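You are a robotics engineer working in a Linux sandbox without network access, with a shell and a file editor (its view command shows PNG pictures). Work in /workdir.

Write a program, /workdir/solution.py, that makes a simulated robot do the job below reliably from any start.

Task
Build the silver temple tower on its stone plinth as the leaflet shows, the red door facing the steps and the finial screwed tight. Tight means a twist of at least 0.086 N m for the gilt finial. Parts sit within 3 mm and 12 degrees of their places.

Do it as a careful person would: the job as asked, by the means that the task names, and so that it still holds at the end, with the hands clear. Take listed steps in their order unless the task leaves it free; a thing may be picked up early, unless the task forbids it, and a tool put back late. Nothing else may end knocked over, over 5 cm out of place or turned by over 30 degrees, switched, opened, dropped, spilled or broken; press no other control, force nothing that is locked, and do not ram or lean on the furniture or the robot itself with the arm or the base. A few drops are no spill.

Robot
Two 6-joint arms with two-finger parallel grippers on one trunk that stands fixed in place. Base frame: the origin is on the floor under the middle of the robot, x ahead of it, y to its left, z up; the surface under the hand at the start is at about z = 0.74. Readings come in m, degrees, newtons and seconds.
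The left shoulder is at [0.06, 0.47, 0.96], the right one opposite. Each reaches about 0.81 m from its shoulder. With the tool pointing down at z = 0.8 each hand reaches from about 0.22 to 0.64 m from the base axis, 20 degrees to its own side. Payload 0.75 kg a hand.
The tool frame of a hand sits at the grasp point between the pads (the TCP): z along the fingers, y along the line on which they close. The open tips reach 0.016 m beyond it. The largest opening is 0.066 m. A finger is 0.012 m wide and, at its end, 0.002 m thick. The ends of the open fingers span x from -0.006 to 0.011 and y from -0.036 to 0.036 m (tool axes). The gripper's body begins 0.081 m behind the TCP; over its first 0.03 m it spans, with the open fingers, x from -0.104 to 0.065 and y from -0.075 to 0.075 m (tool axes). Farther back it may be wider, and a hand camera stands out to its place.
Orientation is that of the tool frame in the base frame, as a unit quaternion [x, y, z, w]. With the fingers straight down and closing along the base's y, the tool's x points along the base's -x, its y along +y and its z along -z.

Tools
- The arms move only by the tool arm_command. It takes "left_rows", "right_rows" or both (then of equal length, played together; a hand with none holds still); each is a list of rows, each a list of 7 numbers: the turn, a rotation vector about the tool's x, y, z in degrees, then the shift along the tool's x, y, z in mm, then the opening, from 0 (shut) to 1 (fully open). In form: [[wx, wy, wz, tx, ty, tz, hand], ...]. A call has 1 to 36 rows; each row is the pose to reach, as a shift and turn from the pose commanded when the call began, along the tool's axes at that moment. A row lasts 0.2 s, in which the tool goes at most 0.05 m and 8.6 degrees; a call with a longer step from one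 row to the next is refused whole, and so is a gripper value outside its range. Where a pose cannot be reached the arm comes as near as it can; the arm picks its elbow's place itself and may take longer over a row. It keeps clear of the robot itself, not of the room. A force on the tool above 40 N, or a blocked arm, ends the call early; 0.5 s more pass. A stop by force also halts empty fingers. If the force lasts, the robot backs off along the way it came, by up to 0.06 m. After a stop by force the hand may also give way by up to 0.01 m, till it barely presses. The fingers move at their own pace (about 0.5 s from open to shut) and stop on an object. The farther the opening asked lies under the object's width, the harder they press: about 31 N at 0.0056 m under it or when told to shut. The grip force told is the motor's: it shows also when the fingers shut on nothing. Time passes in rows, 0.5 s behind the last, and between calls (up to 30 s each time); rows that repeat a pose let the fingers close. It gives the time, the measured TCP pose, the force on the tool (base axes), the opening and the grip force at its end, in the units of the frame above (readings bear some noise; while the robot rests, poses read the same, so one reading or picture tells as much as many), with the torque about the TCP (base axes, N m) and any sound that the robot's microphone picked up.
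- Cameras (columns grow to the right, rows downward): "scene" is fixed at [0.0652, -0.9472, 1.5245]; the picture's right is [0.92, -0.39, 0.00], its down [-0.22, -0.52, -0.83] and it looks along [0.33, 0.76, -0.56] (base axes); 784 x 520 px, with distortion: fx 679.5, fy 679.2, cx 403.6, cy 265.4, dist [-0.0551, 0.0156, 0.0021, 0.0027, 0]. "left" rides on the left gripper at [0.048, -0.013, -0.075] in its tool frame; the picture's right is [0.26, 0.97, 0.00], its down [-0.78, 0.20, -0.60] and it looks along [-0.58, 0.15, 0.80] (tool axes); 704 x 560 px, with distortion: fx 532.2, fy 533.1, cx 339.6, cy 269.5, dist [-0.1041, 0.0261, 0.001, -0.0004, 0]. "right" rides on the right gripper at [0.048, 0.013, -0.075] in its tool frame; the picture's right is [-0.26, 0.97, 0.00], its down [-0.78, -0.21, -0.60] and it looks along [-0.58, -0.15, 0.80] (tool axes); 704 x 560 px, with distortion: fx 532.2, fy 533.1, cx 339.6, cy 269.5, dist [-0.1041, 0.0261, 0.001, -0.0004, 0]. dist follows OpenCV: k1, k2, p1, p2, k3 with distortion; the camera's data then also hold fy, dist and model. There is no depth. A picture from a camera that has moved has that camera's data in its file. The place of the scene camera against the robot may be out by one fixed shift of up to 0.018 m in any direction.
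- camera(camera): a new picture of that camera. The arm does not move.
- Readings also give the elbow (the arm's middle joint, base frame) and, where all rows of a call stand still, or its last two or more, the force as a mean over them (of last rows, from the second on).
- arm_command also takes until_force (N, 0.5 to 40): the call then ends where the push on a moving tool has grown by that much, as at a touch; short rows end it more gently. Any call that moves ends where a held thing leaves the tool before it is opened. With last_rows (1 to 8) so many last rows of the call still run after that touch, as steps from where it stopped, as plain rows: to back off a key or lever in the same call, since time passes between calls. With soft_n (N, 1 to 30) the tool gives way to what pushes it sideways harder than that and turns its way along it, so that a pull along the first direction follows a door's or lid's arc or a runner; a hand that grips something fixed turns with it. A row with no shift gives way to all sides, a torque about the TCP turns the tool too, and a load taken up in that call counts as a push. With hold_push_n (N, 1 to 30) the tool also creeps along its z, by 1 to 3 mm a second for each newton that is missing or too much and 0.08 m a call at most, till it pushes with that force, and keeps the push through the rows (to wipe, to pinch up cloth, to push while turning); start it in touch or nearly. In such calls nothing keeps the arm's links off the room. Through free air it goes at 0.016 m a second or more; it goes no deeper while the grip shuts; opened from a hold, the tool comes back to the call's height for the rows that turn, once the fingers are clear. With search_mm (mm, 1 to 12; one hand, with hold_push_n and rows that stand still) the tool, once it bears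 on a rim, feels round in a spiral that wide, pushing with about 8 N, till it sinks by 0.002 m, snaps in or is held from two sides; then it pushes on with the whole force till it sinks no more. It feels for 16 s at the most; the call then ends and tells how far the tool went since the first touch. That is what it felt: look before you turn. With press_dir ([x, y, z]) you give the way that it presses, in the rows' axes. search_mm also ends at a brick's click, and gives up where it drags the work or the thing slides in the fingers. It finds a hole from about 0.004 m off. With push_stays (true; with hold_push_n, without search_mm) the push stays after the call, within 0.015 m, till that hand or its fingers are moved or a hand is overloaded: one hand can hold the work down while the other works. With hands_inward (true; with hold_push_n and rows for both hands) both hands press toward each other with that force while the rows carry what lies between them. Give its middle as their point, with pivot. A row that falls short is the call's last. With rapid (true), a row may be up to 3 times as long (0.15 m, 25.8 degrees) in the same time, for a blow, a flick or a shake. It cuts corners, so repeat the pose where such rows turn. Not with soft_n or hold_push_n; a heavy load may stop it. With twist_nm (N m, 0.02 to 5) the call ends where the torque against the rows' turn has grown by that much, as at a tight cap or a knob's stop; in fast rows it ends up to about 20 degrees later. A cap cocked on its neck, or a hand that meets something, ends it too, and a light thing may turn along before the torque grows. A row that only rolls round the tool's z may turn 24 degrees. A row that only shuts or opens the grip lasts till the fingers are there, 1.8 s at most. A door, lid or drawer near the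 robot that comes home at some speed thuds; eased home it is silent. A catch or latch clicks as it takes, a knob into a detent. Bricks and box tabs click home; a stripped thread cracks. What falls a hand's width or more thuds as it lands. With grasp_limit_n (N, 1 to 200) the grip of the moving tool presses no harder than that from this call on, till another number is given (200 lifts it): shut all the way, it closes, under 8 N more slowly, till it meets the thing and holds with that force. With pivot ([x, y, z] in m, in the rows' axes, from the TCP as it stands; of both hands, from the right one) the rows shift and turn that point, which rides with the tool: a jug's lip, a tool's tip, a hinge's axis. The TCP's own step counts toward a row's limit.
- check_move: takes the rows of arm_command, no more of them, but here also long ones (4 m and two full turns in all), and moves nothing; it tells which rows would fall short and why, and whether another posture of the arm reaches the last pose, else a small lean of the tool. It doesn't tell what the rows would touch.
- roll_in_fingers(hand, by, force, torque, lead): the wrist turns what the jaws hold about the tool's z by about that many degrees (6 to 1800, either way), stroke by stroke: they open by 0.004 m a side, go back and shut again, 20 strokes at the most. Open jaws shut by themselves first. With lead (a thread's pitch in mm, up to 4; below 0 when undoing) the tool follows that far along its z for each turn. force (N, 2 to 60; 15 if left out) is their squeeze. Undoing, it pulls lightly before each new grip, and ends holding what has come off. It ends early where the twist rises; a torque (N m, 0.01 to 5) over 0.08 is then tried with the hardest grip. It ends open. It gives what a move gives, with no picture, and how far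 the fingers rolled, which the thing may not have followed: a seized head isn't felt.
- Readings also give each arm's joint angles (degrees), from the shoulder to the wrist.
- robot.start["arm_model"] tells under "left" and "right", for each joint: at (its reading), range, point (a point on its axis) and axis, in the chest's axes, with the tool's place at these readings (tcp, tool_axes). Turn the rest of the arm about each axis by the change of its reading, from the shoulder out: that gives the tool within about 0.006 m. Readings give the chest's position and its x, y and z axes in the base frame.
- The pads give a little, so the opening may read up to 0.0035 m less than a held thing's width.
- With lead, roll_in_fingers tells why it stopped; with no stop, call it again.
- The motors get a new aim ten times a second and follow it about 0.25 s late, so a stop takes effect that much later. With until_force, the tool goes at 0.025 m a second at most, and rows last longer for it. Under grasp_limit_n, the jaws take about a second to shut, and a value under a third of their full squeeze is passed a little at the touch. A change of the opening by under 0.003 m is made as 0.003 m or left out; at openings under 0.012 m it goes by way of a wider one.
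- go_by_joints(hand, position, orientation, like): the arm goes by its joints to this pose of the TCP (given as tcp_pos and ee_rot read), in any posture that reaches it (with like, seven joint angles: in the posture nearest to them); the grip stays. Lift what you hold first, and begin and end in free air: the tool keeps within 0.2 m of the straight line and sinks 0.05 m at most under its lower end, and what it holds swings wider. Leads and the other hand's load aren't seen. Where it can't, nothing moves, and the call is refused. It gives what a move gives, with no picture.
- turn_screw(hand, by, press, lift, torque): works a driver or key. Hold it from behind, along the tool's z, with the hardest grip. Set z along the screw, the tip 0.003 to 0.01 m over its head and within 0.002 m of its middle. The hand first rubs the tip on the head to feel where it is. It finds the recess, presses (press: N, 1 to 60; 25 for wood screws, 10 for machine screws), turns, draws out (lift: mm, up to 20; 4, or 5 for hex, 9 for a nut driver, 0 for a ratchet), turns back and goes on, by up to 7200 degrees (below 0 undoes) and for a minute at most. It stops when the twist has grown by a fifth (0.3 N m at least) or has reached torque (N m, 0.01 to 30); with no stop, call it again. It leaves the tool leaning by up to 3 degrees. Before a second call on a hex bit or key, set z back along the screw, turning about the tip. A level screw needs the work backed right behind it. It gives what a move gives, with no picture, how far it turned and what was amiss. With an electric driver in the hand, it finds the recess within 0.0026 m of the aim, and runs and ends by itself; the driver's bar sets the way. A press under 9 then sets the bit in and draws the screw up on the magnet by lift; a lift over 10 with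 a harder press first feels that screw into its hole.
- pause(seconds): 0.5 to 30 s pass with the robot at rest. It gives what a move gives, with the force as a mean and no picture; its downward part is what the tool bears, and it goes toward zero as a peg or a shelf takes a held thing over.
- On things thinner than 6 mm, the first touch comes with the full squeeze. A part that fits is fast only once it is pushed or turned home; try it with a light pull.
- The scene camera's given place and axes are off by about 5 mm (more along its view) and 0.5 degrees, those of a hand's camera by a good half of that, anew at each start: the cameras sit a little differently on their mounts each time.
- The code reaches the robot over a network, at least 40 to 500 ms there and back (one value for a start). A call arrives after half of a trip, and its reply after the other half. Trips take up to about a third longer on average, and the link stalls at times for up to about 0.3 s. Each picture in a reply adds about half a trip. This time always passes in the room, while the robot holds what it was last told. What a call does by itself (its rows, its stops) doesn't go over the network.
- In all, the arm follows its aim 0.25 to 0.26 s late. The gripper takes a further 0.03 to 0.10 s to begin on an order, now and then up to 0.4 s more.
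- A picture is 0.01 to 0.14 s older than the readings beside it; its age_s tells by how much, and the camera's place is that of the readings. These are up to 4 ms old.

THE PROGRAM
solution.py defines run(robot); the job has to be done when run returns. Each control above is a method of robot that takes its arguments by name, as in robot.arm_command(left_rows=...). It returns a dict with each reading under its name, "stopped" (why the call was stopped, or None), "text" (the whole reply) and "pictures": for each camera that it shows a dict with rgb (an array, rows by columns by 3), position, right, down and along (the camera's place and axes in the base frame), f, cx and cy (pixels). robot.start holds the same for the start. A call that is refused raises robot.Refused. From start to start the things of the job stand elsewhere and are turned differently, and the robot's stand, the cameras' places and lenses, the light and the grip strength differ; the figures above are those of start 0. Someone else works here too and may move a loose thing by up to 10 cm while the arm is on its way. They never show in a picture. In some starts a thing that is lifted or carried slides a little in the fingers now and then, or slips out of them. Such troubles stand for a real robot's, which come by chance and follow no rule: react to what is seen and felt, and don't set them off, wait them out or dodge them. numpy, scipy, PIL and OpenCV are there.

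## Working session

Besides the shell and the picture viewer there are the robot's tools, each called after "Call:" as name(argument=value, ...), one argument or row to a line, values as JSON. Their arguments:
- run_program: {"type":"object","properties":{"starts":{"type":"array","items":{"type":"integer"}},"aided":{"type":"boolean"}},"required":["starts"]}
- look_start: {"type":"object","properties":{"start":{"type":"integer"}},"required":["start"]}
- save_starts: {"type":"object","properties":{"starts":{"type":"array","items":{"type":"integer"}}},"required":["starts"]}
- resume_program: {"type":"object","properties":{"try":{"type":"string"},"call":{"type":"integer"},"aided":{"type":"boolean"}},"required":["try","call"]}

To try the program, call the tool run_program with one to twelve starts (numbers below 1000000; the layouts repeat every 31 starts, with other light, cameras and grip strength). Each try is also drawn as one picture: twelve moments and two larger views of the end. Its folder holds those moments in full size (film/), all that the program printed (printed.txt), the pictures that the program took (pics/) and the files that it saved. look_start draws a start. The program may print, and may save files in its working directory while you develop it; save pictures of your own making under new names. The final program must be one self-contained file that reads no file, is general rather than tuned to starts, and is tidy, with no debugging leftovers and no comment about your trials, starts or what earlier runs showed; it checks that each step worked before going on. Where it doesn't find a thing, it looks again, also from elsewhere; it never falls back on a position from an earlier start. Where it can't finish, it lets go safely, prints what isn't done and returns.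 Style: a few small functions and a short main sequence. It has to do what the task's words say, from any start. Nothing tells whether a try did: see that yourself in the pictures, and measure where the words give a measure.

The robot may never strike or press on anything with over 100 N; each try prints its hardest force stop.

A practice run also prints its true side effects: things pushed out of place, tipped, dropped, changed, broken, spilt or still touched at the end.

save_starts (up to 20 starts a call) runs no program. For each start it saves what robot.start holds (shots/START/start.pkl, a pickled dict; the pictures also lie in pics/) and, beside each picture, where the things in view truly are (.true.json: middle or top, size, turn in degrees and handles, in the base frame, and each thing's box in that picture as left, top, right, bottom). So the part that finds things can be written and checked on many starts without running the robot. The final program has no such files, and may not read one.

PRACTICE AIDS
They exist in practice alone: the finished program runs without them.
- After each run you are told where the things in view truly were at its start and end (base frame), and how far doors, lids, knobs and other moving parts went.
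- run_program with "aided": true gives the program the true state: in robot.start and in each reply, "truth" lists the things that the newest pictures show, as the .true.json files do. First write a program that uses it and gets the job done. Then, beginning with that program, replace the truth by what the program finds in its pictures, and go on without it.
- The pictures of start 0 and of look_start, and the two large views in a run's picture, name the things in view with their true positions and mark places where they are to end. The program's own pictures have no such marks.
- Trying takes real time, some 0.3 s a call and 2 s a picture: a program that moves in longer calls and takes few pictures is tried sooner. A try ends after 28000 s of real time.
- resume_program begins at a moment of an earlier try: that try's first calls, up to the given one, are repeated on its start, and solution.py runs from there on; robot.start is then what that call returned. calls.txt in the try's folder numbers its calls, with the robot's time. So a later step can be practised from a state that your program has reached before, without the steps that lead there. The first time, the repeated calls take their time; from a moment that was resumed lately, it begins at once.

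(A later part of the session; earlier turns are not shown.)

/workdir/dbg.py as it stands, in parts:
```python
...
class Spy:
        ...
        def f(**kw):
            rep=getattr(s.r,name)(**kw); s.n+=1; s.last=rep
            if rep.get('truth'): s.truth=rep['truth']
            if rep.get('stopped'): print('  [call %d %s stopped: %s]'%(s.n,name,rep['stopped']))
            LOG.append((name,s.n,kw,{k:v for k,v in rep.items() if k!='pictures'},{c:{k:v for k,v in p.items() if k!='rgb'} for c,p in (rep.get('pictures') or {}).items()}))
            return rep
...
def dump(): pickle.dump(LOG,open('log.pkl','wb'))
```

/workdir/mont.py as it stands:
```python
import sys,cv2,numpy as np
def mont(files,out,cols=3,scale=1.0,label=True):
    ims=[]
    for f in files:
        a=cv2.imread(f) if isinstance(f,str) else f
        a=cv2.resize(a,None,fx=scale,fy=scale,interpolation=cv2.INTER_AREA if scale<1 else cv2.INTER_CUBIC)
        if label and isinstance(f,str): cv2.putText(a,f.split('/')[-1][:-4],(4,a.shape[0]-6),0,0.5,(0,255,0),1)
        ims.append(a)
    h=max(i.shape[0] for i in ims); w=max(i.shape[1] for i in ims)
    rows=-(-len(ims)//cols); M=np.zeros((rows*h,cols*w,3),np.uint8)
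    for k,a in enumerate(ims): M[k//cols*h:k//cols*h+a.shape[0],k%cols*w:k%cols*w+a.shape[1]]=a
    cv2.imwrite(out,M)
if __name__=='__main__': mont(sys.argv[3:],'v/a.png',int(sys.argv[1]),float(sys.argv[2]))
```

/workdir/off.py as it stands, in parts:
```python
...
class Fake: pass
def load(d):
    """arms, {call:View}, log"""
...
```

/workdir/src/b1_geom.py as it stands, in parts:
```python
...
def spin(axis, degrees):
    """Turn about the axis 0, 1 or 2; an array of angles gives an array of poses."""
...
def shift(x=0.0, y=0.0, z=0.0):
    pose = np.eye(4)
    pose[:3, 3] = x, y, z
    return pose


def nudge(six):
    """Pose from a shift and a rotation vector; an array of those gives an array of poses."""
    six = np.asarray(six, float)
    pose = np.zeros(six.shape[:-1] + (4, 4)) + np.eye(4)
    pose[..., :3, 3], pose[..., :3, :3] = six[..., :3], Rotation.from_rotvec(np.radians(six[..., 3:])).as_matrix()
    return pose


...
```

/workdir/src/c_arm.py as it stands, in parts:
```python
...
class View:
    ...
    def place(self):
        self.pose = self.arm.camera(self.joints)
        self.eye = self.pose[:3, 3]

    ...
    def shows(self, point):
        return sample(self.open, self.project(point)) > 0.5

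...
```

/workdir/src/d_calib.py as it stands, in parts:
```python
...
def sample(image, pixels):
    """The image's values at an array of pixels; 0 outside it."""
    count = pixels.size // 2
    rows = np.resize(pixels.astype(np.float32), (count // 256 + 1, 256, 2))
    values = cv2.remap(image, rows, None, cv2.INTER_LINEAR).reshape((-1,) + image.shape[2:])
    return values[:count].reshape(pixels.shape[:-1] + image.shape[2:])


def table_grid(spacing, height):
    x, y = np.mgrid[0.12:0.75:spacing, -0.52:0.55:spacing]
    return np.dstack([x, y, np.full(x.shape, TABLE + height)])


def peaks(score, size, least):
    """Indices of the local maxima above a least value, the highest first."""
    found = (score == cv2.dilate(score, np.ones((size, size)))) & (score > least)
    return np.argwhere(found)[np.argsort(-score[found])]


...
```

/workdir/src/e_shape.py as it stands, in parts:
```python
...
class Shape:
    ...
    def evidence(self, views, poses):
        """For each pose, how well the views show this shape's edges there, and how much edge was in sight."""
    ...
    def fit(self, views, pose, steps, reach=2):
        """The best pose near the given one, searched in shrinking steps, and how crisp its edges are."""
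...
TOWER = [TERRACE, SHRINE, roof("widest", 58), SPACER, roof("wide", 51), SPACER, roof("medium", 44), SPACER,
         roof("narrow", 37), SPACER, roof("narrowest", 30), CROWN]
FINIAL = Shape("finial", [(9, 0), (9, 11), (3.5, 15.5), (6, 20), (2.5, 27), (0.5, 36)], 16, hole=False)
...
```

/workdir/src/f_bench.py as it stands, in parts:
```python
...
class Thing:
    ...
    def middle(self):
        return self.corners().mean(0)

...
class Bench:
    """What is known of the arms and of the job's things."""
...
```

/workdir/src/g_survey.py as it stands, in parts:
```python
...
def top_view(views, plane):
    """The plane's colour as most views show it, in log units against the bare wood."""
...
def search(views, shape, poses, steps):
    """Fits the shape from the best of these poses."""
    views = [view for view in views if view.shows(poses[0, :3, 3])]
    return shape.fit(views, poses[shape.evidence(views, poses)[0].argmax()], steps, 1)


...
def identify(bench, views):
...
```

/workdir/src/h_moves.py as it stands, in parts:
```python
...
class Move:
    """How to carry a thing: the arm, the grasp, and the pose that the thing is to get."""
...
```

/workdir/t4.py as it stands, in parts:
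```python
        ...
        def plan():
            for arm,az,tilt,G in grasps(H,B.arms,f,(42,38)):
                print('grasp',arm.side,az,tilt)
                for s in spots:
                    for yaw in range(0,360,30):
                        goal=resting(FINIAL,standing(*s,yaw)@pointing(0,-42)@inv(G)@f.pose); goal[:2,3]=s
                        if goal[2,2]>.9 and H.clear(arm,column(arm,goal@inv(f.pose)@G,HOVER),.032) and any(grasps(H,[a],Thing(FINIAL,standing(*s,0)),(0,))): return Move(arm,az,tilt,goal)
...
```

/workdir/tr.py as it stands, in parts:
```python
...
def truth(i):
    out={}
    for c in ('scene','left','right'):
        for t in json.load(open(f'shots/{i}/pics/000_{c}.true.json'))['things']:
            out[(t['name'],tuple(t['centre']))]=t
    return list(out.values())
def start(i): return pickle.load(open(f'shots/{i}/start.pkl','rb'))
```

```bash
cd /workdir; cat src/g_survey.py src/h_moves.py; cat dbg.py exp.py t4.py t5.py
```

```text
# ---------------------------------------------------------------- finding the things

def top_view(views, plane):
    """The plane's colour as most views show it, in log units against the bare wood."""
    layers = []
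    for view in views:
        tones, shown = sample(view.tones, view.project(plane)), view.shows(plane)
        wood = np.median(tones[shown & (plane[..., 0] > 0.25)], 0)
        layers.append(np.ma.array(tones - wood, mask=~shown[..., None].repeat(3, -1)))
    return np.ma.median(np.ma.stack(layers), 0).filled(0).astype(np.float32)


def search(views, shape, poses, steps):
    """Fits the shape from the best of these poses."""
    views = [view for view in views if view.shows(poses[0, :3, 3])]
    return shape.fit(views, poses[shape.evidence(views, poses)[0].argmax()], steps, 1)


def find_plinth(views):
    """The pose of the big grey square, turned so that its bright steps lie toward -y."""
    plane = table_grid(0.004, SLAB.height)
    grey = np.clip(top_view(views, plane) @ np.float32([-1, 0, 1]), 0, 0.35)
    blobs = plane[tuple(peaks(2 * cv2.blur(grey, (23, 23)) - cv2.blur(grey, (43, 43)) * 1.6, 15, 0.1)[:3].T)]
    offsets = np.array([shift(x, y) for x in (-0.003, 0, 0.003) for y in (-0.003, 0, 0.003)])
    turns = spin(2, np.arange(0, 90, 3))[:, None]
    fits = [search(views, SLAB, (shift(x, y, TABLE) @ offsets @ turns).reshape(-1, 4, 4), [0.002, 0.002, 0, 0, 0, 1.5])
            for x, y, _ in blobs]
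    print('plinth', [(pose[:2, 3], quality) for pose, quality in fits])
    pose, quality = max(fits, key=lambda fit: fit[1], default=(None, -1))
    if quality < 0:
        raise Mishap("the plinth is not to be seen")
    sides = pose @ spin(2, np.arange(0, 360, 90))
    patch = carry(sides, box_points((-0.008, -0.052, SLAB.height), (0.008, -0.04, SLAB.height), 0.004))
    brightness = [np.where(view.shows(patch), sample(view.tones, view.project(patch)).sum(-1), np.nan) for view in views]
    return sides[np.nanmedian(np.hstack(brightness), 1).argmax()]


def rate_hole(views, point):
    """For each kind of part, how well it explains the hole at this point, and its pose there."""
    ring = point + spin(2, np.arange(0, 360, 20))[:, :3, 0] * 0.007
    gilt = np.mean([np.median(sample(view.tones, view.project(ring)) @ [0, 1, -1]) for view in views]) > 0.2
    rated = {}
    for shape in set(TOWER):
        poses = shift(*point - UP * shape.height) @ spin(2, np.arange(0, 90, 3))
        total = shape.evidence(views, poses)[0] / len(views)
        squareness = total.max() - total.mean()
        if squareness > 3 and abs(point[2] - TABLE - shape.height) < 0.007:
            rated[shape] = total.max() + squareness + 8 * (gilt and shape is SPACER), poses[total.argmax()]
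    return rated


def find_parts(bench, views):
    """The parts that stand on the table, found by their holes; the first time they also refine the calibration."""
    marks, wanted = Marks(views), bench.todo[:-1]
    seen_in = [[view for view, known, _ in marks.sightings if mark in known] for mark in range(len(marks.points))]
    rated = [rate_hole(seen, point) if len(seen) > 1 else {} for seen, point in zip(seen_in, marks.points)]
    scores = np.array([[rates.get(shape, [0])[0] for rates in rated] for shape in wanted]).reshape(-1, len(rated))
    best = np.array([max((score for score, _ in rates.values()), default=0) for rates in rated])
    scores *= (scores > best - 6) & (scores > 15)
    found = [(wanted[part], mark) for part, mark in zip(*linear_sum_assignment(-scores)) if scores[part, mark]]
    if bench.field is None:
        for shape, mark in found:
            marks.height[mark], marks.doubt[mark] = TABLE + shape.height, 0.0007
        marks.arms = bench.arms
        marks.adjust()
        for view in views:
            view.place()
    return [Thing(shape, shape.fit(seen_in[mark], standing(*marks.points[mark, :2], yaw_of(rated[mark][shape][1])),
                                   [0.0005, 0.0005, 0, 0, 0, 2], 1)[0]) for shape, mark in found]


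def find_finial(bench, views):
    """The finial, lying or standing at one of the gilt spots that nothing else explains."""
    plane = table_grid(0.002, FINIAL.half)
    gilt = cv2.GaussianBlur(top_view(views, plane) @ np.float32([0, 1, -1]), (0, 0), 2)
    spots = plane[tuple(peaks(gilt - cv2.blur(gilt, (21, 21)), 11, 0.04).T)]
    taken = np.array([thing.middle()[:2] for thing in bench.things] + [bench.plinth[:2, 3]])
    gaps = norm(spots[:, None, :2] - taken, axis=-1).min(1)
    lying = np.array([spin(2, yaw) @ spin(1, 90) @ shift(z=-along)
                      for yaw in range(0, 360, 12) for along in (0.006, 0.009, 0.012)])
    fits = []
    for spot in spots[(gaps > 0.02) & (spots[:, 0] > 0.17)][:8]:
        fits.append(search(views, FINIAL, shift(*spot) @ lying, [0, 0.0015, 0.0015, 5, 0, 0]))
        fits.append(search(views, FINIAL, standing(*spot[:2], 0)[None], [0.003, 0.003, 0, 0, 0, 0]))
    print('finial', [(pose[:2, 3], round(quality, 2)) for pose, quality in sorted(fits, key=lambda fit: -fit[1])[:3]])
    pose, quality = max(fits, key=lambda fit: fit[1], default=(None, -1))
    return [Thing(FINIAL, pose)] if quality > 0.3 else []


def survey(bench):
    """Looks the table over with both hands and notes where everything is."""
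    views = []
    for arm, joints in itertools.product(bench.arms, SURVEY):
        bench.travel(arm, joints)
        views.append(arm.look())
    identify(bench, views)


def identify(bench, views):
    if bench.field is None:
        Marks(views, bench.arms)
    bench.things = find_parts(bench, views)
    bench.plinth = find_plinth(views)
    bench.things += find_finial(bench, views)
    if bench.field is None:
        bench.field = np.array([thing.middle() for thing in bench.things] + [bench.plinth[:3, 3]])
    bench.surveyed = True


# ---------------------------------------------------------------- picking up and setting down

@dataclass
class Move:
    """How to carry a thing: the arm, the grasp, and the pose that the thing is to get."""
    arm: Arm
    azimuth: float
    tilt: float
    goal: np.ndarray


def grasp_pose(thing, azimuth, tilt):
    """Tool pose with the fingertips just clear of the table and of the plane of the thing's foot."""
    tool = pointing(azimuth, tilt)
    tips = carry(tool, [[-0.003, 0, 0.016], [0.009, 0, 0.016]])
    axis, foot = thing.pose[:3, 2], thing.pose[:3, 3]
    if thing.lying():
        tool[:3, 3] = foot + axis * (0.0015 - (tips @ axis).min())
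    else:
        tool[:3, 3] = foot - tips.mean(0) - (tips[0] - tips[1]) * np.clip(tilt / 110, -0.35, 0.35)
    tool[2, 3] = TABLE + (0.008 if thing.shape is SHRINE else 0.002) - tips[:, 2].min()
    return tool


def column(arm, pose, height):
    """Joint positions along the vertical over a tool pose."""
    return np.array([arm.joints_for(shift(z=z) @ pose) for z in np.linspace(0, height, int(height / 0.06) + 2)])


def grasps(heights, arms, thing, tilts):
    """The grasps that the arms can reach without touching anything else."""
    if thing.lying():
        azimuths = yaw_of(thing.pose @ spin(1, -90)) + np.array([0, 180])
    else:
        azimuths = yaw_of(thing.pose) + np.arange(0, 360, 30 if thing.shape.round else 90)
    for tilt, arm, azimuth in itertools.product(tilts, arms, azimuths):
        grasp = grasp_pose(thing, azimuth, tilt)
        if heights.clear(arm, column(arm, grasp, HOVER), thing.opening()):
            yield arm, azimuth, tilt, grasp


def pick(bench, thing, move):
    """Takes a close look at the thing, grips it and lifts it a little."""
    arm = move.arm
    bench.travel(arm, arm.joints_for(shift(z=HOVER) @ grasp_pose(thing, move.azimuth, move.tilt)))
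    view, before = arm.look(), thing.pose
    steps = [0, 0.002, 0.002, 3, 0, 0] if thing.lying() else [0.002, 0.002, 0, 0, 0, 2 * (not thing.shape.round)]
    thing.pose, score = thing.shape.fit([view], before, steps)
    print('refit', between(before, thing.pose), score)
    azimuth = move.azimuth + yaw_of(thing.pose @ inv(before))
    grasp = grasp_pose(thing, azimuth, move.tilt)
    arm.set_grip(thing.opening())
    for height in (0.012, 0):
        arm.glide(shift(z=height) @ grasp)
        arm.settle(shift(z=height) @ grasp, 0.001, 4)
    held = inv(arm.tool()) @ thing.pose
    arm.set_grip(0)
    print('opening', arm.opening, between(grasp, arm.tool()))
    held = inv(grasp) @ thing.pose
    arm.held = Thing(thing.shape, held)
    bench.things.remove(thing)
    arm.glide(shift(z=HOVER) @ grasp)


def check_hold(arm):
    """Measures how the thing lies between the pads, and gives the view with the thing left out."""
    view, held = arm.look(), arm.held
    tool = arm.tool(view.joints)
    across = abs(held.pose[1, :3]).argmax()
    steps = np.r_[[0.001] * 3, 0, 0, 0]
    steps[across], steps[3 + across] = 0.0003, 2
    pose, score = held.shape.fit([view], tool @ held.pose, steps)
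    print('held', between(tool @ held.pose, pose), score)
    held.pose = inv(tool) @ pose
    view.hide(carry(tool, held.corners()))
    return view


def let_go(bench, arm, pose, rise):
    """Opens the fingers, notes the thing at the pose and draws the hand straight up."""
    thing, arm.held = Thing(arm.held.shape, pose), None
    bench.things.append(thing)
    arm.set_grip(thing.opening())
    arm.glide(shift(z=rise) @ arm.tool(arm.goal))
    arm.set_grip(WIDEST)
    return thing


def resting(shape, pose):
    """The pose, raised or lowered so that the shape touches the table."""
    return shift(z=TABLE - Thing(shape, pose).corners()[:, 2].min()) @ pose


def set_down(bench, move):
    arm = move.arm
    bench.travel(arm, arm.joints_for(shift(z=HOVER) @ move.goal @ inv(arm.held.pose)))
    check_hold(arm)
    for height in (0.012, 0):
        release = shift(z=height) @ move.goal @ inv(arm.held.pose)
        arm.glide(release)
        arm.settle(release, 0.001, 2)
    return let_go(bench, arm, move.goal, HOVER)


# ======== debug layer ========
import pickle, time, traceback
np.set_printoptions(precision=4, suppress=True, linewidth=170)
LOG=[]; TAG=['']
class Spy:
    def __init__(s,r): s.r=r; s.start=r.start; s.Refused=r.Refused; s.n=0; s.truth=r.start.get('truth'); LOG.append(('start',{k:v for k,v in r.start.items() if k!='pictures'},{c:{k:v for k,v in p.items() if k!='rgb'} for c,p in r.start['pictures'].items()}))
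    def __getattr__(s,name):
        def f(**kw):
            rep=getattr(s.r,name)(**kw); s.n+=1; s.last=rep
            if rep.get('truth'): s.truth=rep['truth']
            if rep.get('stopped'): print('  [call %d %s stopped: %s]'%(s.n,name,rep['stopped']))
            LOG.append((name,s.n,kw,{k:v for k,v in rep.items() if k!='pictures'},{c:{k:v for k,v in p.items() if k!='rgb'} for c,p in (rep.get('pictures') or {}).items()}))
            return rep
        return f
def dump(): pickle.dump(LOG,open('log.pkl','wb'))
def tsetup(robot):
    """survey + identification from truth"""
    B=Bench(robot); arms=B.arms; M=B.marks; T={}
    def note():
        for t in robot.truth: T[t['name'],tuple(t['centre'])]=t
    note()
    for a in arms: a.glide(shift(z=max(0,1.09-a.tool()[2,3])+.001)@a.tool(),0.03)
    for a in arms: a.anchor(); a.follow([REST],learn=True)
    for a in arms:
        for q in SURVEY: a.follow([q],learn=True); print((a.joints-q).round(2),end=''); M.add(a.look()); note()
        a.follow([REST])
    views=[s[0] for s in M.sightings]; kinds={k.name:k for k in TOWER}; found=[]
    for t in T.values():
        n=t['name'].replace('silver ','').replace('gilt ','')
        if n in kinds:
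            m=norm(M.points[:,:2]-t['centre'][:2],axis=1).argmin(); M.height[m]=TABLE+kinds[n].height; M.doubt[m]=.0007; found.append((kinds[n],m,t))
    print([a.play for a in arms]); M.adjust(); off=np.mean([M.points[m,:2]-t['centre'][:2] for k,m,t in found],0); print('gauge',off,[a.fault.round(3) for a in arms])
    for k,m,t in found: B.things.append(Thing(k,k.fit(views,standing(*M.points[m,:2],t['yaw']),[.001,.001,0,0,0,2],1)[0]))
    for t in T.values():
        if t['name']=='stone plinth':
            B.plinth=Thing(SLAB,SLAB.fit(views,standing(*(t['centre'][:2]+off),t['yaw'])@shift(y=.009),[.001,.001,0,0,0,1],2)[0]); print('plinth',B.plinth.pose[:3,3],yaw_of(B.plinth.pose),t['yaw'])
        if t['name']=='gilt finial':
            B.things.append(Thing(FINIAL,FINIAL.fit(views,standing(*(t['centre'][:2]+off),t['yaw'],TABLE+.009)@spin(1,90)@shift(z=-.018),[0,.001,.001,3,0,0],2)[0]))
    B.field=np.array([t.middle() for t in B.things+[B.plinth]]); B.off=off
    return B
def tru(robot,*names):
    return [(t['name'][-12:],t['centre'],t['yaw'],t['tilt']) for t in robot.truth if any(n in t['name'] for n in names)]
def sight(B,a,at,v):
    """v: view with held hidden"""
    T=a.tool(v.joints); v.hide(carry(T,a.held.corners())); room=cv2.erode(v.open,np.ones((31,31)),borderValue=0)
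    top=carry(B.plinth.pose,[[0,0,z] for z in(.222,.21,.195)]); c=[]
    for r in(.025,.035,.045,.055,.065):
        for d in range(0,360,20):
            xy=spin(2,d)[:2,0]*r; P=at(*xy,.238)
            if sample(room,v.project(carry(T@inv(P),top)))[:].min()>.9 and (a.joints_for(P)>LOWEST).all(): c.append(xy)
    p=min(itertools.combinations(c,2),key=lambda p:(norm(p[0])+norm(p[1]))/(abs(p[0][0]*p[1][1]-p[0][1]*p[1][0])/norm(p[0])/norm(p[1])+.3)); print('looks',len(c),p)
    vs=[]
    for xy in p:
        P=at(*xy,.238)
        if not vs: B.travel(a,a.joints_for(shift(z=.012)@P))
        a.glide(P); vs.append(check_hold(a))
    for w in vs: w.hide(carry(a.tool(w.joints),a.held.corners()))
    P,s=ROD.fit(vs,B.plinth.pose,[.001,.001,0,0,0,0],3); P2,s2=STUD.fit(vs,P,[.0005,.0005,0,0,0,0],2); print('rod',between(B.plinth.pose,P)[:2],s,between(P,P2)[:2],s2); B.plinth.pose=P
def run(robot):
    robot=Spy(robot)
    try:
        B=tsetup(robot); f=[t for t in B.things if t.shape is FINIAL][0]; print(f.pose); H=Heights(B,[f]); a=B.arms[0]
        spots=sorted(([x,y] for x in np.arange(.22,.6,.02) for y in np.arange(-.4,.44,.02) if H.under(np.array([x,y,0]),.045)<TABLE+.001),key=lambda s:norm(s-f.pose[:2,3]))
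        def plan():
            for arm,az,tilt,G in grasps(H,B.arms,f,(42,38)):
                print('grasp',arm.side,az,tilt)
                for s in spots:
                    for yaw in range(0,360,30):
                        goal=resting(FINIAL,standing(*s,yaw)@pointing(0,-42)@inv(G)@f.pose); goal[:2,3]=s
                        if goal[2,2]>.9 and H.clear(arm,column(arm,goal@inv(f.pose)@G,HOVER),.032) and any(grasps(H,[a],Thing(FINIAL,standing(*s,0)),(0,))): return Move(arm,az,tilt,goal)
        m=plan(); print(m.goal); pick(B,f,m); check_hold(m.arm); f=set_down(B,m); f.pose=standing(*f.pose[:2,3],0); m.arm.look(); print(tru(robot,'finial'),f.pose[:3,3]-[*B.off,0])
        arm,az,tilt,G=next(grasps(Heights(B,[f]),[a],f,(0,))); pick(B,f,Move(a,az,0,None)); v=check_hold(a); print(a.held.pose)
        az2=min(range(0,360,30),key=lambda z:abs(a.joints_for(standing(*B.plinth.pose[:2,3],z,.96)@inv(a.held.pose))[5]))
        base=lambda:standing(*B.plinth.pose[:2,3],az2)
        at=lambda x,y,z: base()@shift(x,y,z)@inv(a.held.pose)
        sight(B,a,at,v)
        def rel(tag): print(tag,(between(base(),a.tool()@a.held.pose)*[1e3,1e3,1e3,1,1,1]).round(1),(a.aim-a.joints).round(2))
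        a.glide(at(0,0,.235)); a.settle(at(0,0,.235)); a.glide(at(0,0,.226)); a.settle(at(0,0,.226)); rel('over'); a.look()
        for z in(.222,.219,.216): a.follow([a.joints_for(at(0,0,z))]); rel(z)
        a.look(); print(tru(robot,'finial','plinth'),'call',robot.n)
        for k in range(5):
            r=robot.roll_in_fingers(hand=a.side,by=1080,force=15,torque=.12,lead=.8); a.read(r); rel('rolled'); print(r['text'][-330:] if k else r['text'],r['stopped']); a.look(); print(tru(robot,'finial','plinth'))
    finally: dump()
def run(robot):
    robot=Spy(robot)
    try:
        arms=[Arm(robot,s) for s in('left','right')]
        for a in arms: a.glide(shift(z=max(0,1.09-a.tool()[2,3])+.001)@a.tool(),0.03)
        for a in arms: a.anchor(); a.follow([REST],learn=True)
        for a in arms:
            for q in SURVEY: a.follow([q],learn=True); a.look()
            a.follow([REST])
    finally: dump()
```

```bash
cd /workdir; cat off.py o4.py tr.py t2.py lint.py; ls runs
```

```text
"""offline helpers: load the current source and replay logged pictures"""
import glob,pickle,sys,types,os,time
import numpy as np,cv2
sys.modules['sol']=sol=types.ModuleType('sol')
exec(compile(''.join(open(f).read() for f in sorted(glob.glob('/workdir/src/*.py'))),'sol','exec'),sol.__dict__)
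from sol import *
from mont import mont
from tr import truth
np.set_printoptions(precision=4,suppress=True,linewidth=170)
class Fake: pass
def load(d):
    """arms, {call:View}, log"""
    L=pickle.load(open(d+'/log.pkl','rb')); r=Fake(); r.start=dict(L[0][1],pictures=L[0][2])
    arms={s:Arm(r,s) for s in('left','right')}; V={}; names=sorted(glob.glob(d+'/pics/*_left.png')+glob.glob(d+'/pics/*_right.png'))[2:]; k=0
    for l in L[1:]:
        if l[0]=='camera':
            s=l[2]['camera']; p=dict(l[4][s],rgb=cv2.imread(names[k])[...,::-1].copy()); V[l[1]]=View(arms[s],p); V[l[1]].truth=l[3].get('truth'); V[l[1]].file=names[k]; k+=1
        elif l[0]=='note': pass
        else:
            for a in arms.values(): a.read(l[3])
    return list(arms.values()),V,L
def draw(v,items=(),crop=None,scale=1,mask=False):
    im=cv2.resize(np.ascontiguousarray(v.rgb[...,::-1]),None,fx=scale,fy=scale,interpolation=cv2.INTER_CUBIC)
    if mask:
        cv2.drawContours(im,cv2.findContours(cv2.resize(v.open,None,fx=scale,fy=scale).astype(np.uint8),cv2.RETR_LIST,cv2.CHAIN_APPROX_SIMPLE)[0],-1,(255,0,255),1)
    for sh,pose in items:
        rays=carry(inv(pose),[v.eye])-sh.points; a,b=(rays*sh.one).sum(-1)>0,(rays*sh.other).sum(-1)>0; w=(a^b)+(a&b)*sh.crease
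        for u in (v.project(carry(pose,sh.points[w>0]))+.5)*scale-.5: cv2.circle(im,tuple((u*16).astype(int).tolist()),14,(0,255,0),-1,cv2.LINE_AA,4)
    if crop is not None:
        c=(v.project(np.array(crop[0]))+.5)*scale; im=cv2.getRectSubPix(im,(crop[1],crop[1]),tuple(map(float,c)))
    return im
from off import *
import re
RUNS=sys.argv[1:] or ['runs/010_start0','runs/014_start9']+sorted(glob.glob('runs/015_*'))
for d in RUNS:
    arms,V,L=load(d); vs=list(V.values())[:18]; T=truth(int(re.search(r'start(\d+)',d)[1])%31); r=Fake(); r.start=dict(L[0][1],pictures=L[0][2])
    B=Bench(r); B.arms=arms; t0=time.time(); identify(B,vs); E=[]; Y=[]
    for th in B.things:
        c=th.middle(); tt=min(T,key=lambda t:norm(c[:2]-t['centre'][:2])); E.append(c[:2]-tt['centre'][:2])
        if tt['name'].replace('silver ','').replace('gilt ','')!=th.shape.name: print('WRONG',th.shape.name,tt['name'],c)
        Y.append(wrap(yaw_of(th.pose)-tt['yaw'],90) if th.shape is not FINIAL else wrap(yaw_of(th.pose@spin(1,-90))-tt['yaw']))
    tt=[t for t in T if 'plinth' in t['name']][0]; E.append((B.plinth@[0,-.009,0,1])[:2]-tt['centre'][:2]); Y.append(wrap(yaw_of(B.plinth)-tt['yaw'])); E=np.array(E)
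    print('==',d,len(B.things),'%.0fs'%(time.time()-t0),'err',(norm(E-E.mean(0),axis=1)*1000).round(1),'yaw',np.round(Y).astype(int))
import json,pickle,numpy as np
def truth(i):
    out={}
    for c in ('scene','left','right'):
        for t in json.load(open(f'shots/{i}/pics/000_{c}.true.json'))['things']:
            out[(t['name'],tuple(t['centre']))]=t
    return list(out.values())
def start(i): return pickle.load(open(f'shots/{i}/start.pkl','rb'))
def run(robot):
    robot=Spy(robot)
    try:
        B=tsetup(robot); level=.029
        for shape in TOWER[:6]:
            c=[(th,o) for th in B.things if th.shape is shape for o in options(B,th,(34,30,38))]
            print('=====',shape.name,len(c),'call',robot.n)
            if not c: continue
            th,(a,az,tilt,az2)=c[0]; print(a.side,az,tilt,az2)
            tpick(B,a,th,az,tilt); v=a.look(); held_fit(a,v); print(tru(robot,shape.name.split()[0]+' ',shape.name)[:1],a.tool()@a.held.pose[:,3])
            base=lambda:standing(*B.plinth.pose[:2,3],az2)
            at=lambda x,y,z: base()@shift(x,y,z)@inv(a.held.pose)
            sight(B,a,at,v)
            a.glide(at(0,0,.235)); a.settle(at(0,0,.235)); a.glide(at(0,0,.227)); a.settle(at(0,0,.227))
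            def rel(tag): print(tag,(between(base(),a.tool()@a.held.pose)*[1e3,1e3,1e3,1,1,1]).round(1),(a.aim-a.joints).round(2))
            rel('over'); a.look()
            for z in(.221,.215,.209,.203,.197,.19):
                a.follow([a.joints_for(at(0,0,z))]); rel(z)
                if between(base(),a.tool()@a.held.pose)[2]>z+.004:
                    for r in(.0015,.0025):
                        a.follow([a.joints_for(at(*spin(2,d)[:2,0]*r,z)) for d in range(0,360,45)]+[a.joints_for(at(0,0,z))]); rel('wiggle')
                        if between(base(),a.tool()@a.held.pose)[2]<z+.003: break
                    else: break
            a.look(); print(tru(robot,'plinth'))
            if between(base(),a.tool()@a.held.pose)[2]>.2: print('STUCK'); a.glide(at(0,0,.25)); break
            for z in np.linspace(.19,level-.002,6)[1:]:
                a.glide(at(0,0,z)); rel(round(z,3))
            a.set_grip(min(WIDEST,2*shape.half+.012)); P=at(0,0,.26); a.held=None; a.glide(P)
            B.things.append(Thing(shape,base()@shift(z=level))); level+=shape.height
            a.set_grip(WIDEST); a.look(); print(tru(robot,'plinth'))
    finally: dump()
import sys,dis,builtins,types
src=open(sys.argv[1]).read(); code=compile(src,sys.argv[1],'exec'); g={'__name__':'x'}; sys.modules['x']=types.ModuleType('x'); exec(code,g)
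used=set()
def walk(c):
    for i in dis.get_instructions(c):
        if i.opname in('LOAD_GLOBAL','LOAD_NAME'):
            used.add(i.argval)
            if i.opname=='LOAD_GLOBAL' and i.argval not in g and not hasattr(builtins,i.argval): print('UNDEFINED',i.argval,'in',c.co_name,i.positions.lineno)
    for k in c.co_consts:
        if isinstance(k,types.CodeType): walk(k)
walk(code)
if len(sys.argv)>2: print('unused',[k for k in g if k not in used and not k.startswith('__')])
003_start2
004_start0
005_start0
006_start1
006_start14
006_start5
007_start1
008_start27
009_start0
010_start0
011_start0
012_start0
013_start2
014_start9
015_start47
015_start51
015_start55
015_start58
015_start73
015_start92
```

View /workdir/start0/pics/000_scene.png

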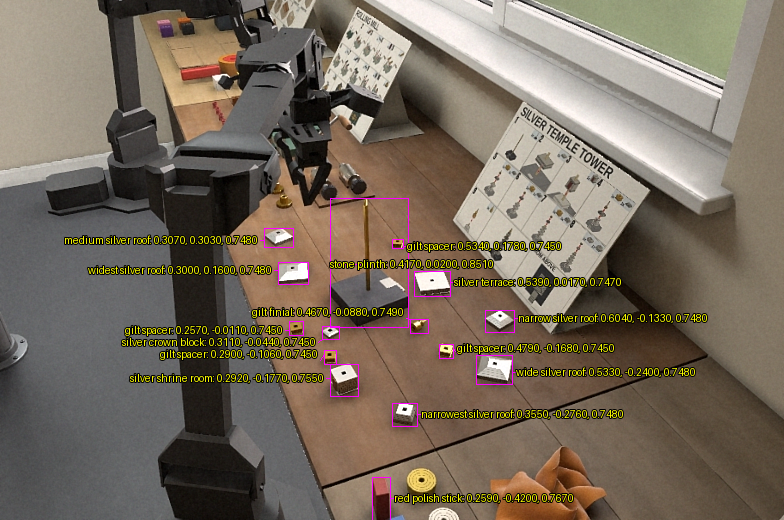

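```bash
cd /workdir
cat > o5.py <<'E'
from off import *
import re
for i in range(31):
    T=truth(i); job=[t for t in T if any(k in t['name'] for k in('silver','gilt spacer','stone plinth'))]; f=[t for t in T if 'gilt finial' in t['name']]
    if not f: print(i,'no finial'); continue
    hull=cv2.convexHull(np.float32([t['centre'][:2] for t in job])); d=cv2.pointPolygonTest(hull,tuple(map(float,f[0]['centre'][:2])),True)
    print(i,len(job),'%.3f'%d,end=' | ')
print()
RUNS=['runs/010_start0','runs/014_start9']+sorted(glob.glob('runs/015_*'))
S={}
for d in RUNS:
    arms,V,L=load(d); vs=list(V.values())[:18]; r=Fake(); r.start=dict(L[0][1],pictures=L[0][2])
    B=Bench(r); B.arms=arms; identify(B,vs)
    S[d]=([a.fault for a in arms],[(t.shape.name,t.pose) for t in B.things],B.plinth)
pickle.dump(S,open('sv.pkl','wb'))
E
OMP_NUM_THREADS=1 python3 o5.py 2>&1 | grep -v '^plinth\|^finial'
```

```text
0 13 0.124 | 1 13 0.026 | 2 13 0.016 | 3 13 -0.056 | 4 13 -0.039 | 5 13 -0.071 | 6 13 0.117 | 7 13 0.057 | 8 13 -0.016 | 9 13 0.003 | 10 13 -0.044 | 11 13 0.043 | 12 13 0.074 | 13 13 0.038 | 14 13 0.066 | 15 13 -0.044 | 16 13 0.059 | 17 13 0.117 | 18 13 -0.003 | 19 13 -0.019 | 20 13 -0.038 | 21 13 -0.086 | 22 13 -0.064 | 23 13 0.103 | 24 13 -0.089 | 25 13 -0.057 | 26 13 -0.077 | 27 13 0.012 | 28 13 0.037 | 29 13 -0.027 | 30 13 0.069 | 
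```

```bash
cd /workdir; cat >> off.py <<'E'
import re
def surveyed(d):
    """Bench with cached calibration/things, and the 18 survey views"""
    arms,V,L=load(d); vs=list(V.values())[:18]; r=Fake(); r.start=dict(L[0][1],pictures=L[0][2]); B=Bench(r); B.arms=arms
    F,TH,P=pickle.load(open('/workdir/sv.pkl','rb'))[d]; K={k.name:k for k in TOWER}
    for a,f in zip(arms,F): a.fault=f
    for v in vs: v.place()
    B.things=[Thing(K[n],p) for n,p in TH if n in K]; B.plinth=P; B.T=truth(int(re.search(r'start(\d+)',d)[1])%31)
    return B,vs
SV=['runs/010_start0','runs/014_start9']+sorted(glob.glob('runs/015_*'))
E
cat > o6.py <<'E'
from off import *
tiles=[]
for d in SV:
    B,views=surveyed(d); tf=[t for t in B.T if 'gilt finial' in t['name']][0]['centre']
    plane = table_grid(0.002, FINIAL.half); top=top_view(views, plane)
    gilt = cv2.GaussianBlur(top @ np.float32([0, 1, -1]), (0, 0), 2); sc=gilt - cv2.blur(gilt, (21, 21))
    idx=peaks(sc, 11, 0.04); spots = plane[tuple(idx.T)]
    taken = np.array([thing.middle()[:2] for thing in B.things] + [B.plinth[:2, 3]])
    gaps = norm(spots[:, None, :2] - taken, axis=-1).min(1)
    lying = np.array([spin(2, yaw) @ spin(1, 90) @ shift(z=-along) for yaw in range(0, 360, 12) for along in (0.006, 0.009, 0.012)])
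    R=[]
    for spot,ij in list(zip(spots[(gaps > 0.02) & (spots[:, 0] > 0.17)],idx[(gaps > 0.02) & (spots[:, 0] > 0.17)]))[:8]:
        vv=[v for v in views if v.shows(spot)]
        tot,seen=FINIAL.evidence(vv,shift(*spot)@lying); pose,q=FINIAL.fit(vv,(shift(*spot)@lying)[tot.argmax()],[0, 0.0015, 0.0015, 5, 0, 0],1)
        near=pose@nudge([[0,y,z,0,0,0] for y in(-.003,0,.003) for z in(-.003,0,.003) if y or z]); t2,s2=FINIAL.evidence(vv,near)
        ring=spot+spin(2,np.arange(0,360,15))[:,:3,0]*.028; rr=sample(top,(ring[:,1::-1]-[-.52,.12])/.002)
        R.append((q,'%s %s n%d peak %.2f gilt %.2f q %.2f mean %.2f near %.2f ring %.2f'%('*' if norm(spot[:2]-tf[:2])<.03 else ' ',spot[:2].round(2),len(vv),sc[tuple(ij)],gilt[tuple(ij)],q,(tot/(seen+1)).mean(),(t2/(s2+1)).mean(),np.median(norm(rr,axis=1)))))
    print(d); [print('  ',r[1]) for r in sorted(R)[::-1][:4]]
E
OMP_NUM_THREADS=1 python3 o6.py
```

```text
runs/010_start0
   * [ 0.46 -0.09] n12 peak 0.34 gilt 0.44 q 0.99 mean 0.04 near 0.35 ring 0.08
     [0.36 0.52] n2 peak 0.53 gilt 0.93 q 0.90 mean 0.41 near 0.49 ring 0.11
     [0.36 0.44] n4 peak 0.54 gilt 0.84 q 0.86 mean 0.34 near 0.53 ring 0.12
     [ 0.33 -0.42] n3 peak 0.16 gilt 0.35 q 0.13 mean -0.17 near -0.07 ring 0.14
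runs/014_start9
     [0.31 0.49] n3 peak 0.67 gilt 1.04 q 0.94 mean 0.45 near 0.69 ring 0.10
   * [0.22 0.01] n10 peak 0.30 gilt 0.40 q 0.86 mean 0.06 near 0.37 ring 0.20
     [0.31 0.55] n2 peak 0.26 gilt 0.33 q 0.64 mean 0.04 near 0.42 ring 0.09
     [ 0.41 -0.4 ] n3 peak 0.16 gilt 0.32 q 0.19 mean -0.31 near -0.06 ring 0.29
runs/015_start47
   * [0.41 0.11] n12 peak 0.26 gilt 0.37 q 0.83 mean 0.10 near 0.29 ring 0.15
     [0.41 0.49] n4 peak 0.47 gilt 0.62 q 0.81 mean 0.32 near 0.48 ring 0.10
     [ 0.55 -0.51] n1 peak 0.18 gilt 0.33 q 0.37 mean -0.15 near 0.09 ring 0.28
     [ 0.39 -0.37] n5 peak 0.18 gilt 0.38 q 0.12 mean -0.12 near -0.12 ring 0.31
runs/015_start51
     [0.35 0.47] n3 peak 0.52 gilt 0.63 q 0.99 mean 0.36 near 0.60 ring 0.12
   * [0.6  0.11] n9 peak 0.42 gilt 0.56 q 0.87 mean 0.14 near 0.43 ring 0.25
     [0.35 0.39] n4 peak 0.53 gilt 0.72 q 0.73 mean 0.30 near 0.48 ring 0.12
     [ 0.46 -0.5 ] n1 peak 0.24 gilt 0.30 q 0.47 mean -0.33 near -0.10 ring 0.11
runs/015_start55
     [0.31 0.54] n2 peak 0.59 gilt 1.10 q 0.99 mean 0.50 near 0.72 ring 0.02
   * [0.45 0.3 ] n8 peak 0.39 gilt 0.52 q 0.98 mean 0.14 near 0.40 ring 0.05
     [ 0.48 -0.43] n4 peak 0.20 gilt 0.36 q 0.13 mean -0.26 near -0.07 ring 0.27
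     [ 0.26 -0.3 ] n5 peak 0.17 gilt 0.35 q 0.11 mean -0.29 near -0.16 ring 0.21
runs/015_start58
   * [ 0.45 -0.2 ] n9 peak 0.35 gilt 0.46 q 0.80 mean 0.01 near 0.29 ring 0.05
     [0.41 0.49] n3 peak 0.38 gilt 0.49 q 0.75 mean 0.27 near 0.38 ring 0.10
     [ 0.54 -0.51] n1 peak 0.21 gilt 0.35 q 0.64 mean -0.14 near 0.20 ring 0.33
     [ 0.65 -0.14] n3 peak 0.19 gilt 0.16 q 0.21 mean -0.39 near -0.13 ring 0.55
runs/015_start73
     [0.4  0.55] n1 peak 0.69 gilt 1.14 q 1.10 mean 0.38 near 0.69 ring 0.00
   * [0.41 0.31] n9 peak 0.33 gilt 0.42 q 0.94 mean 0.10 near 0.40 ring 0.06
     [ 0.54 -0.45] n2 peak 0.19 gilt 0.35 q 0.41 mean -0.13 near 0.13 ring 0.38
     [0.7  0.21] n2 peak 0.20 gilt 0.22 q 0.25 mean -0.29 near -0.06 ring 0.08
runs/015_start92
   * [ 0.4  -0.06] n11 peak 0.44 gilt 0.55 q 0.97 mean 0.22 near 0.46 ring 0.06
     [0.41 0.54] n2 peak 0.49 gilt 0.98 q 0.90 mean 0.45 near 0.56 ring 0.07
     [ 0.53 -0.46] n2 peak 0.19 gilt 0.36 q 0.30 mean -0.18 near 0.05 ring 0.38
     [ 0.49 -0.48] n2 peak 0.18 gilt 0.38 q 0.14 mean -0.41 near -0.10 ring 0.39
```

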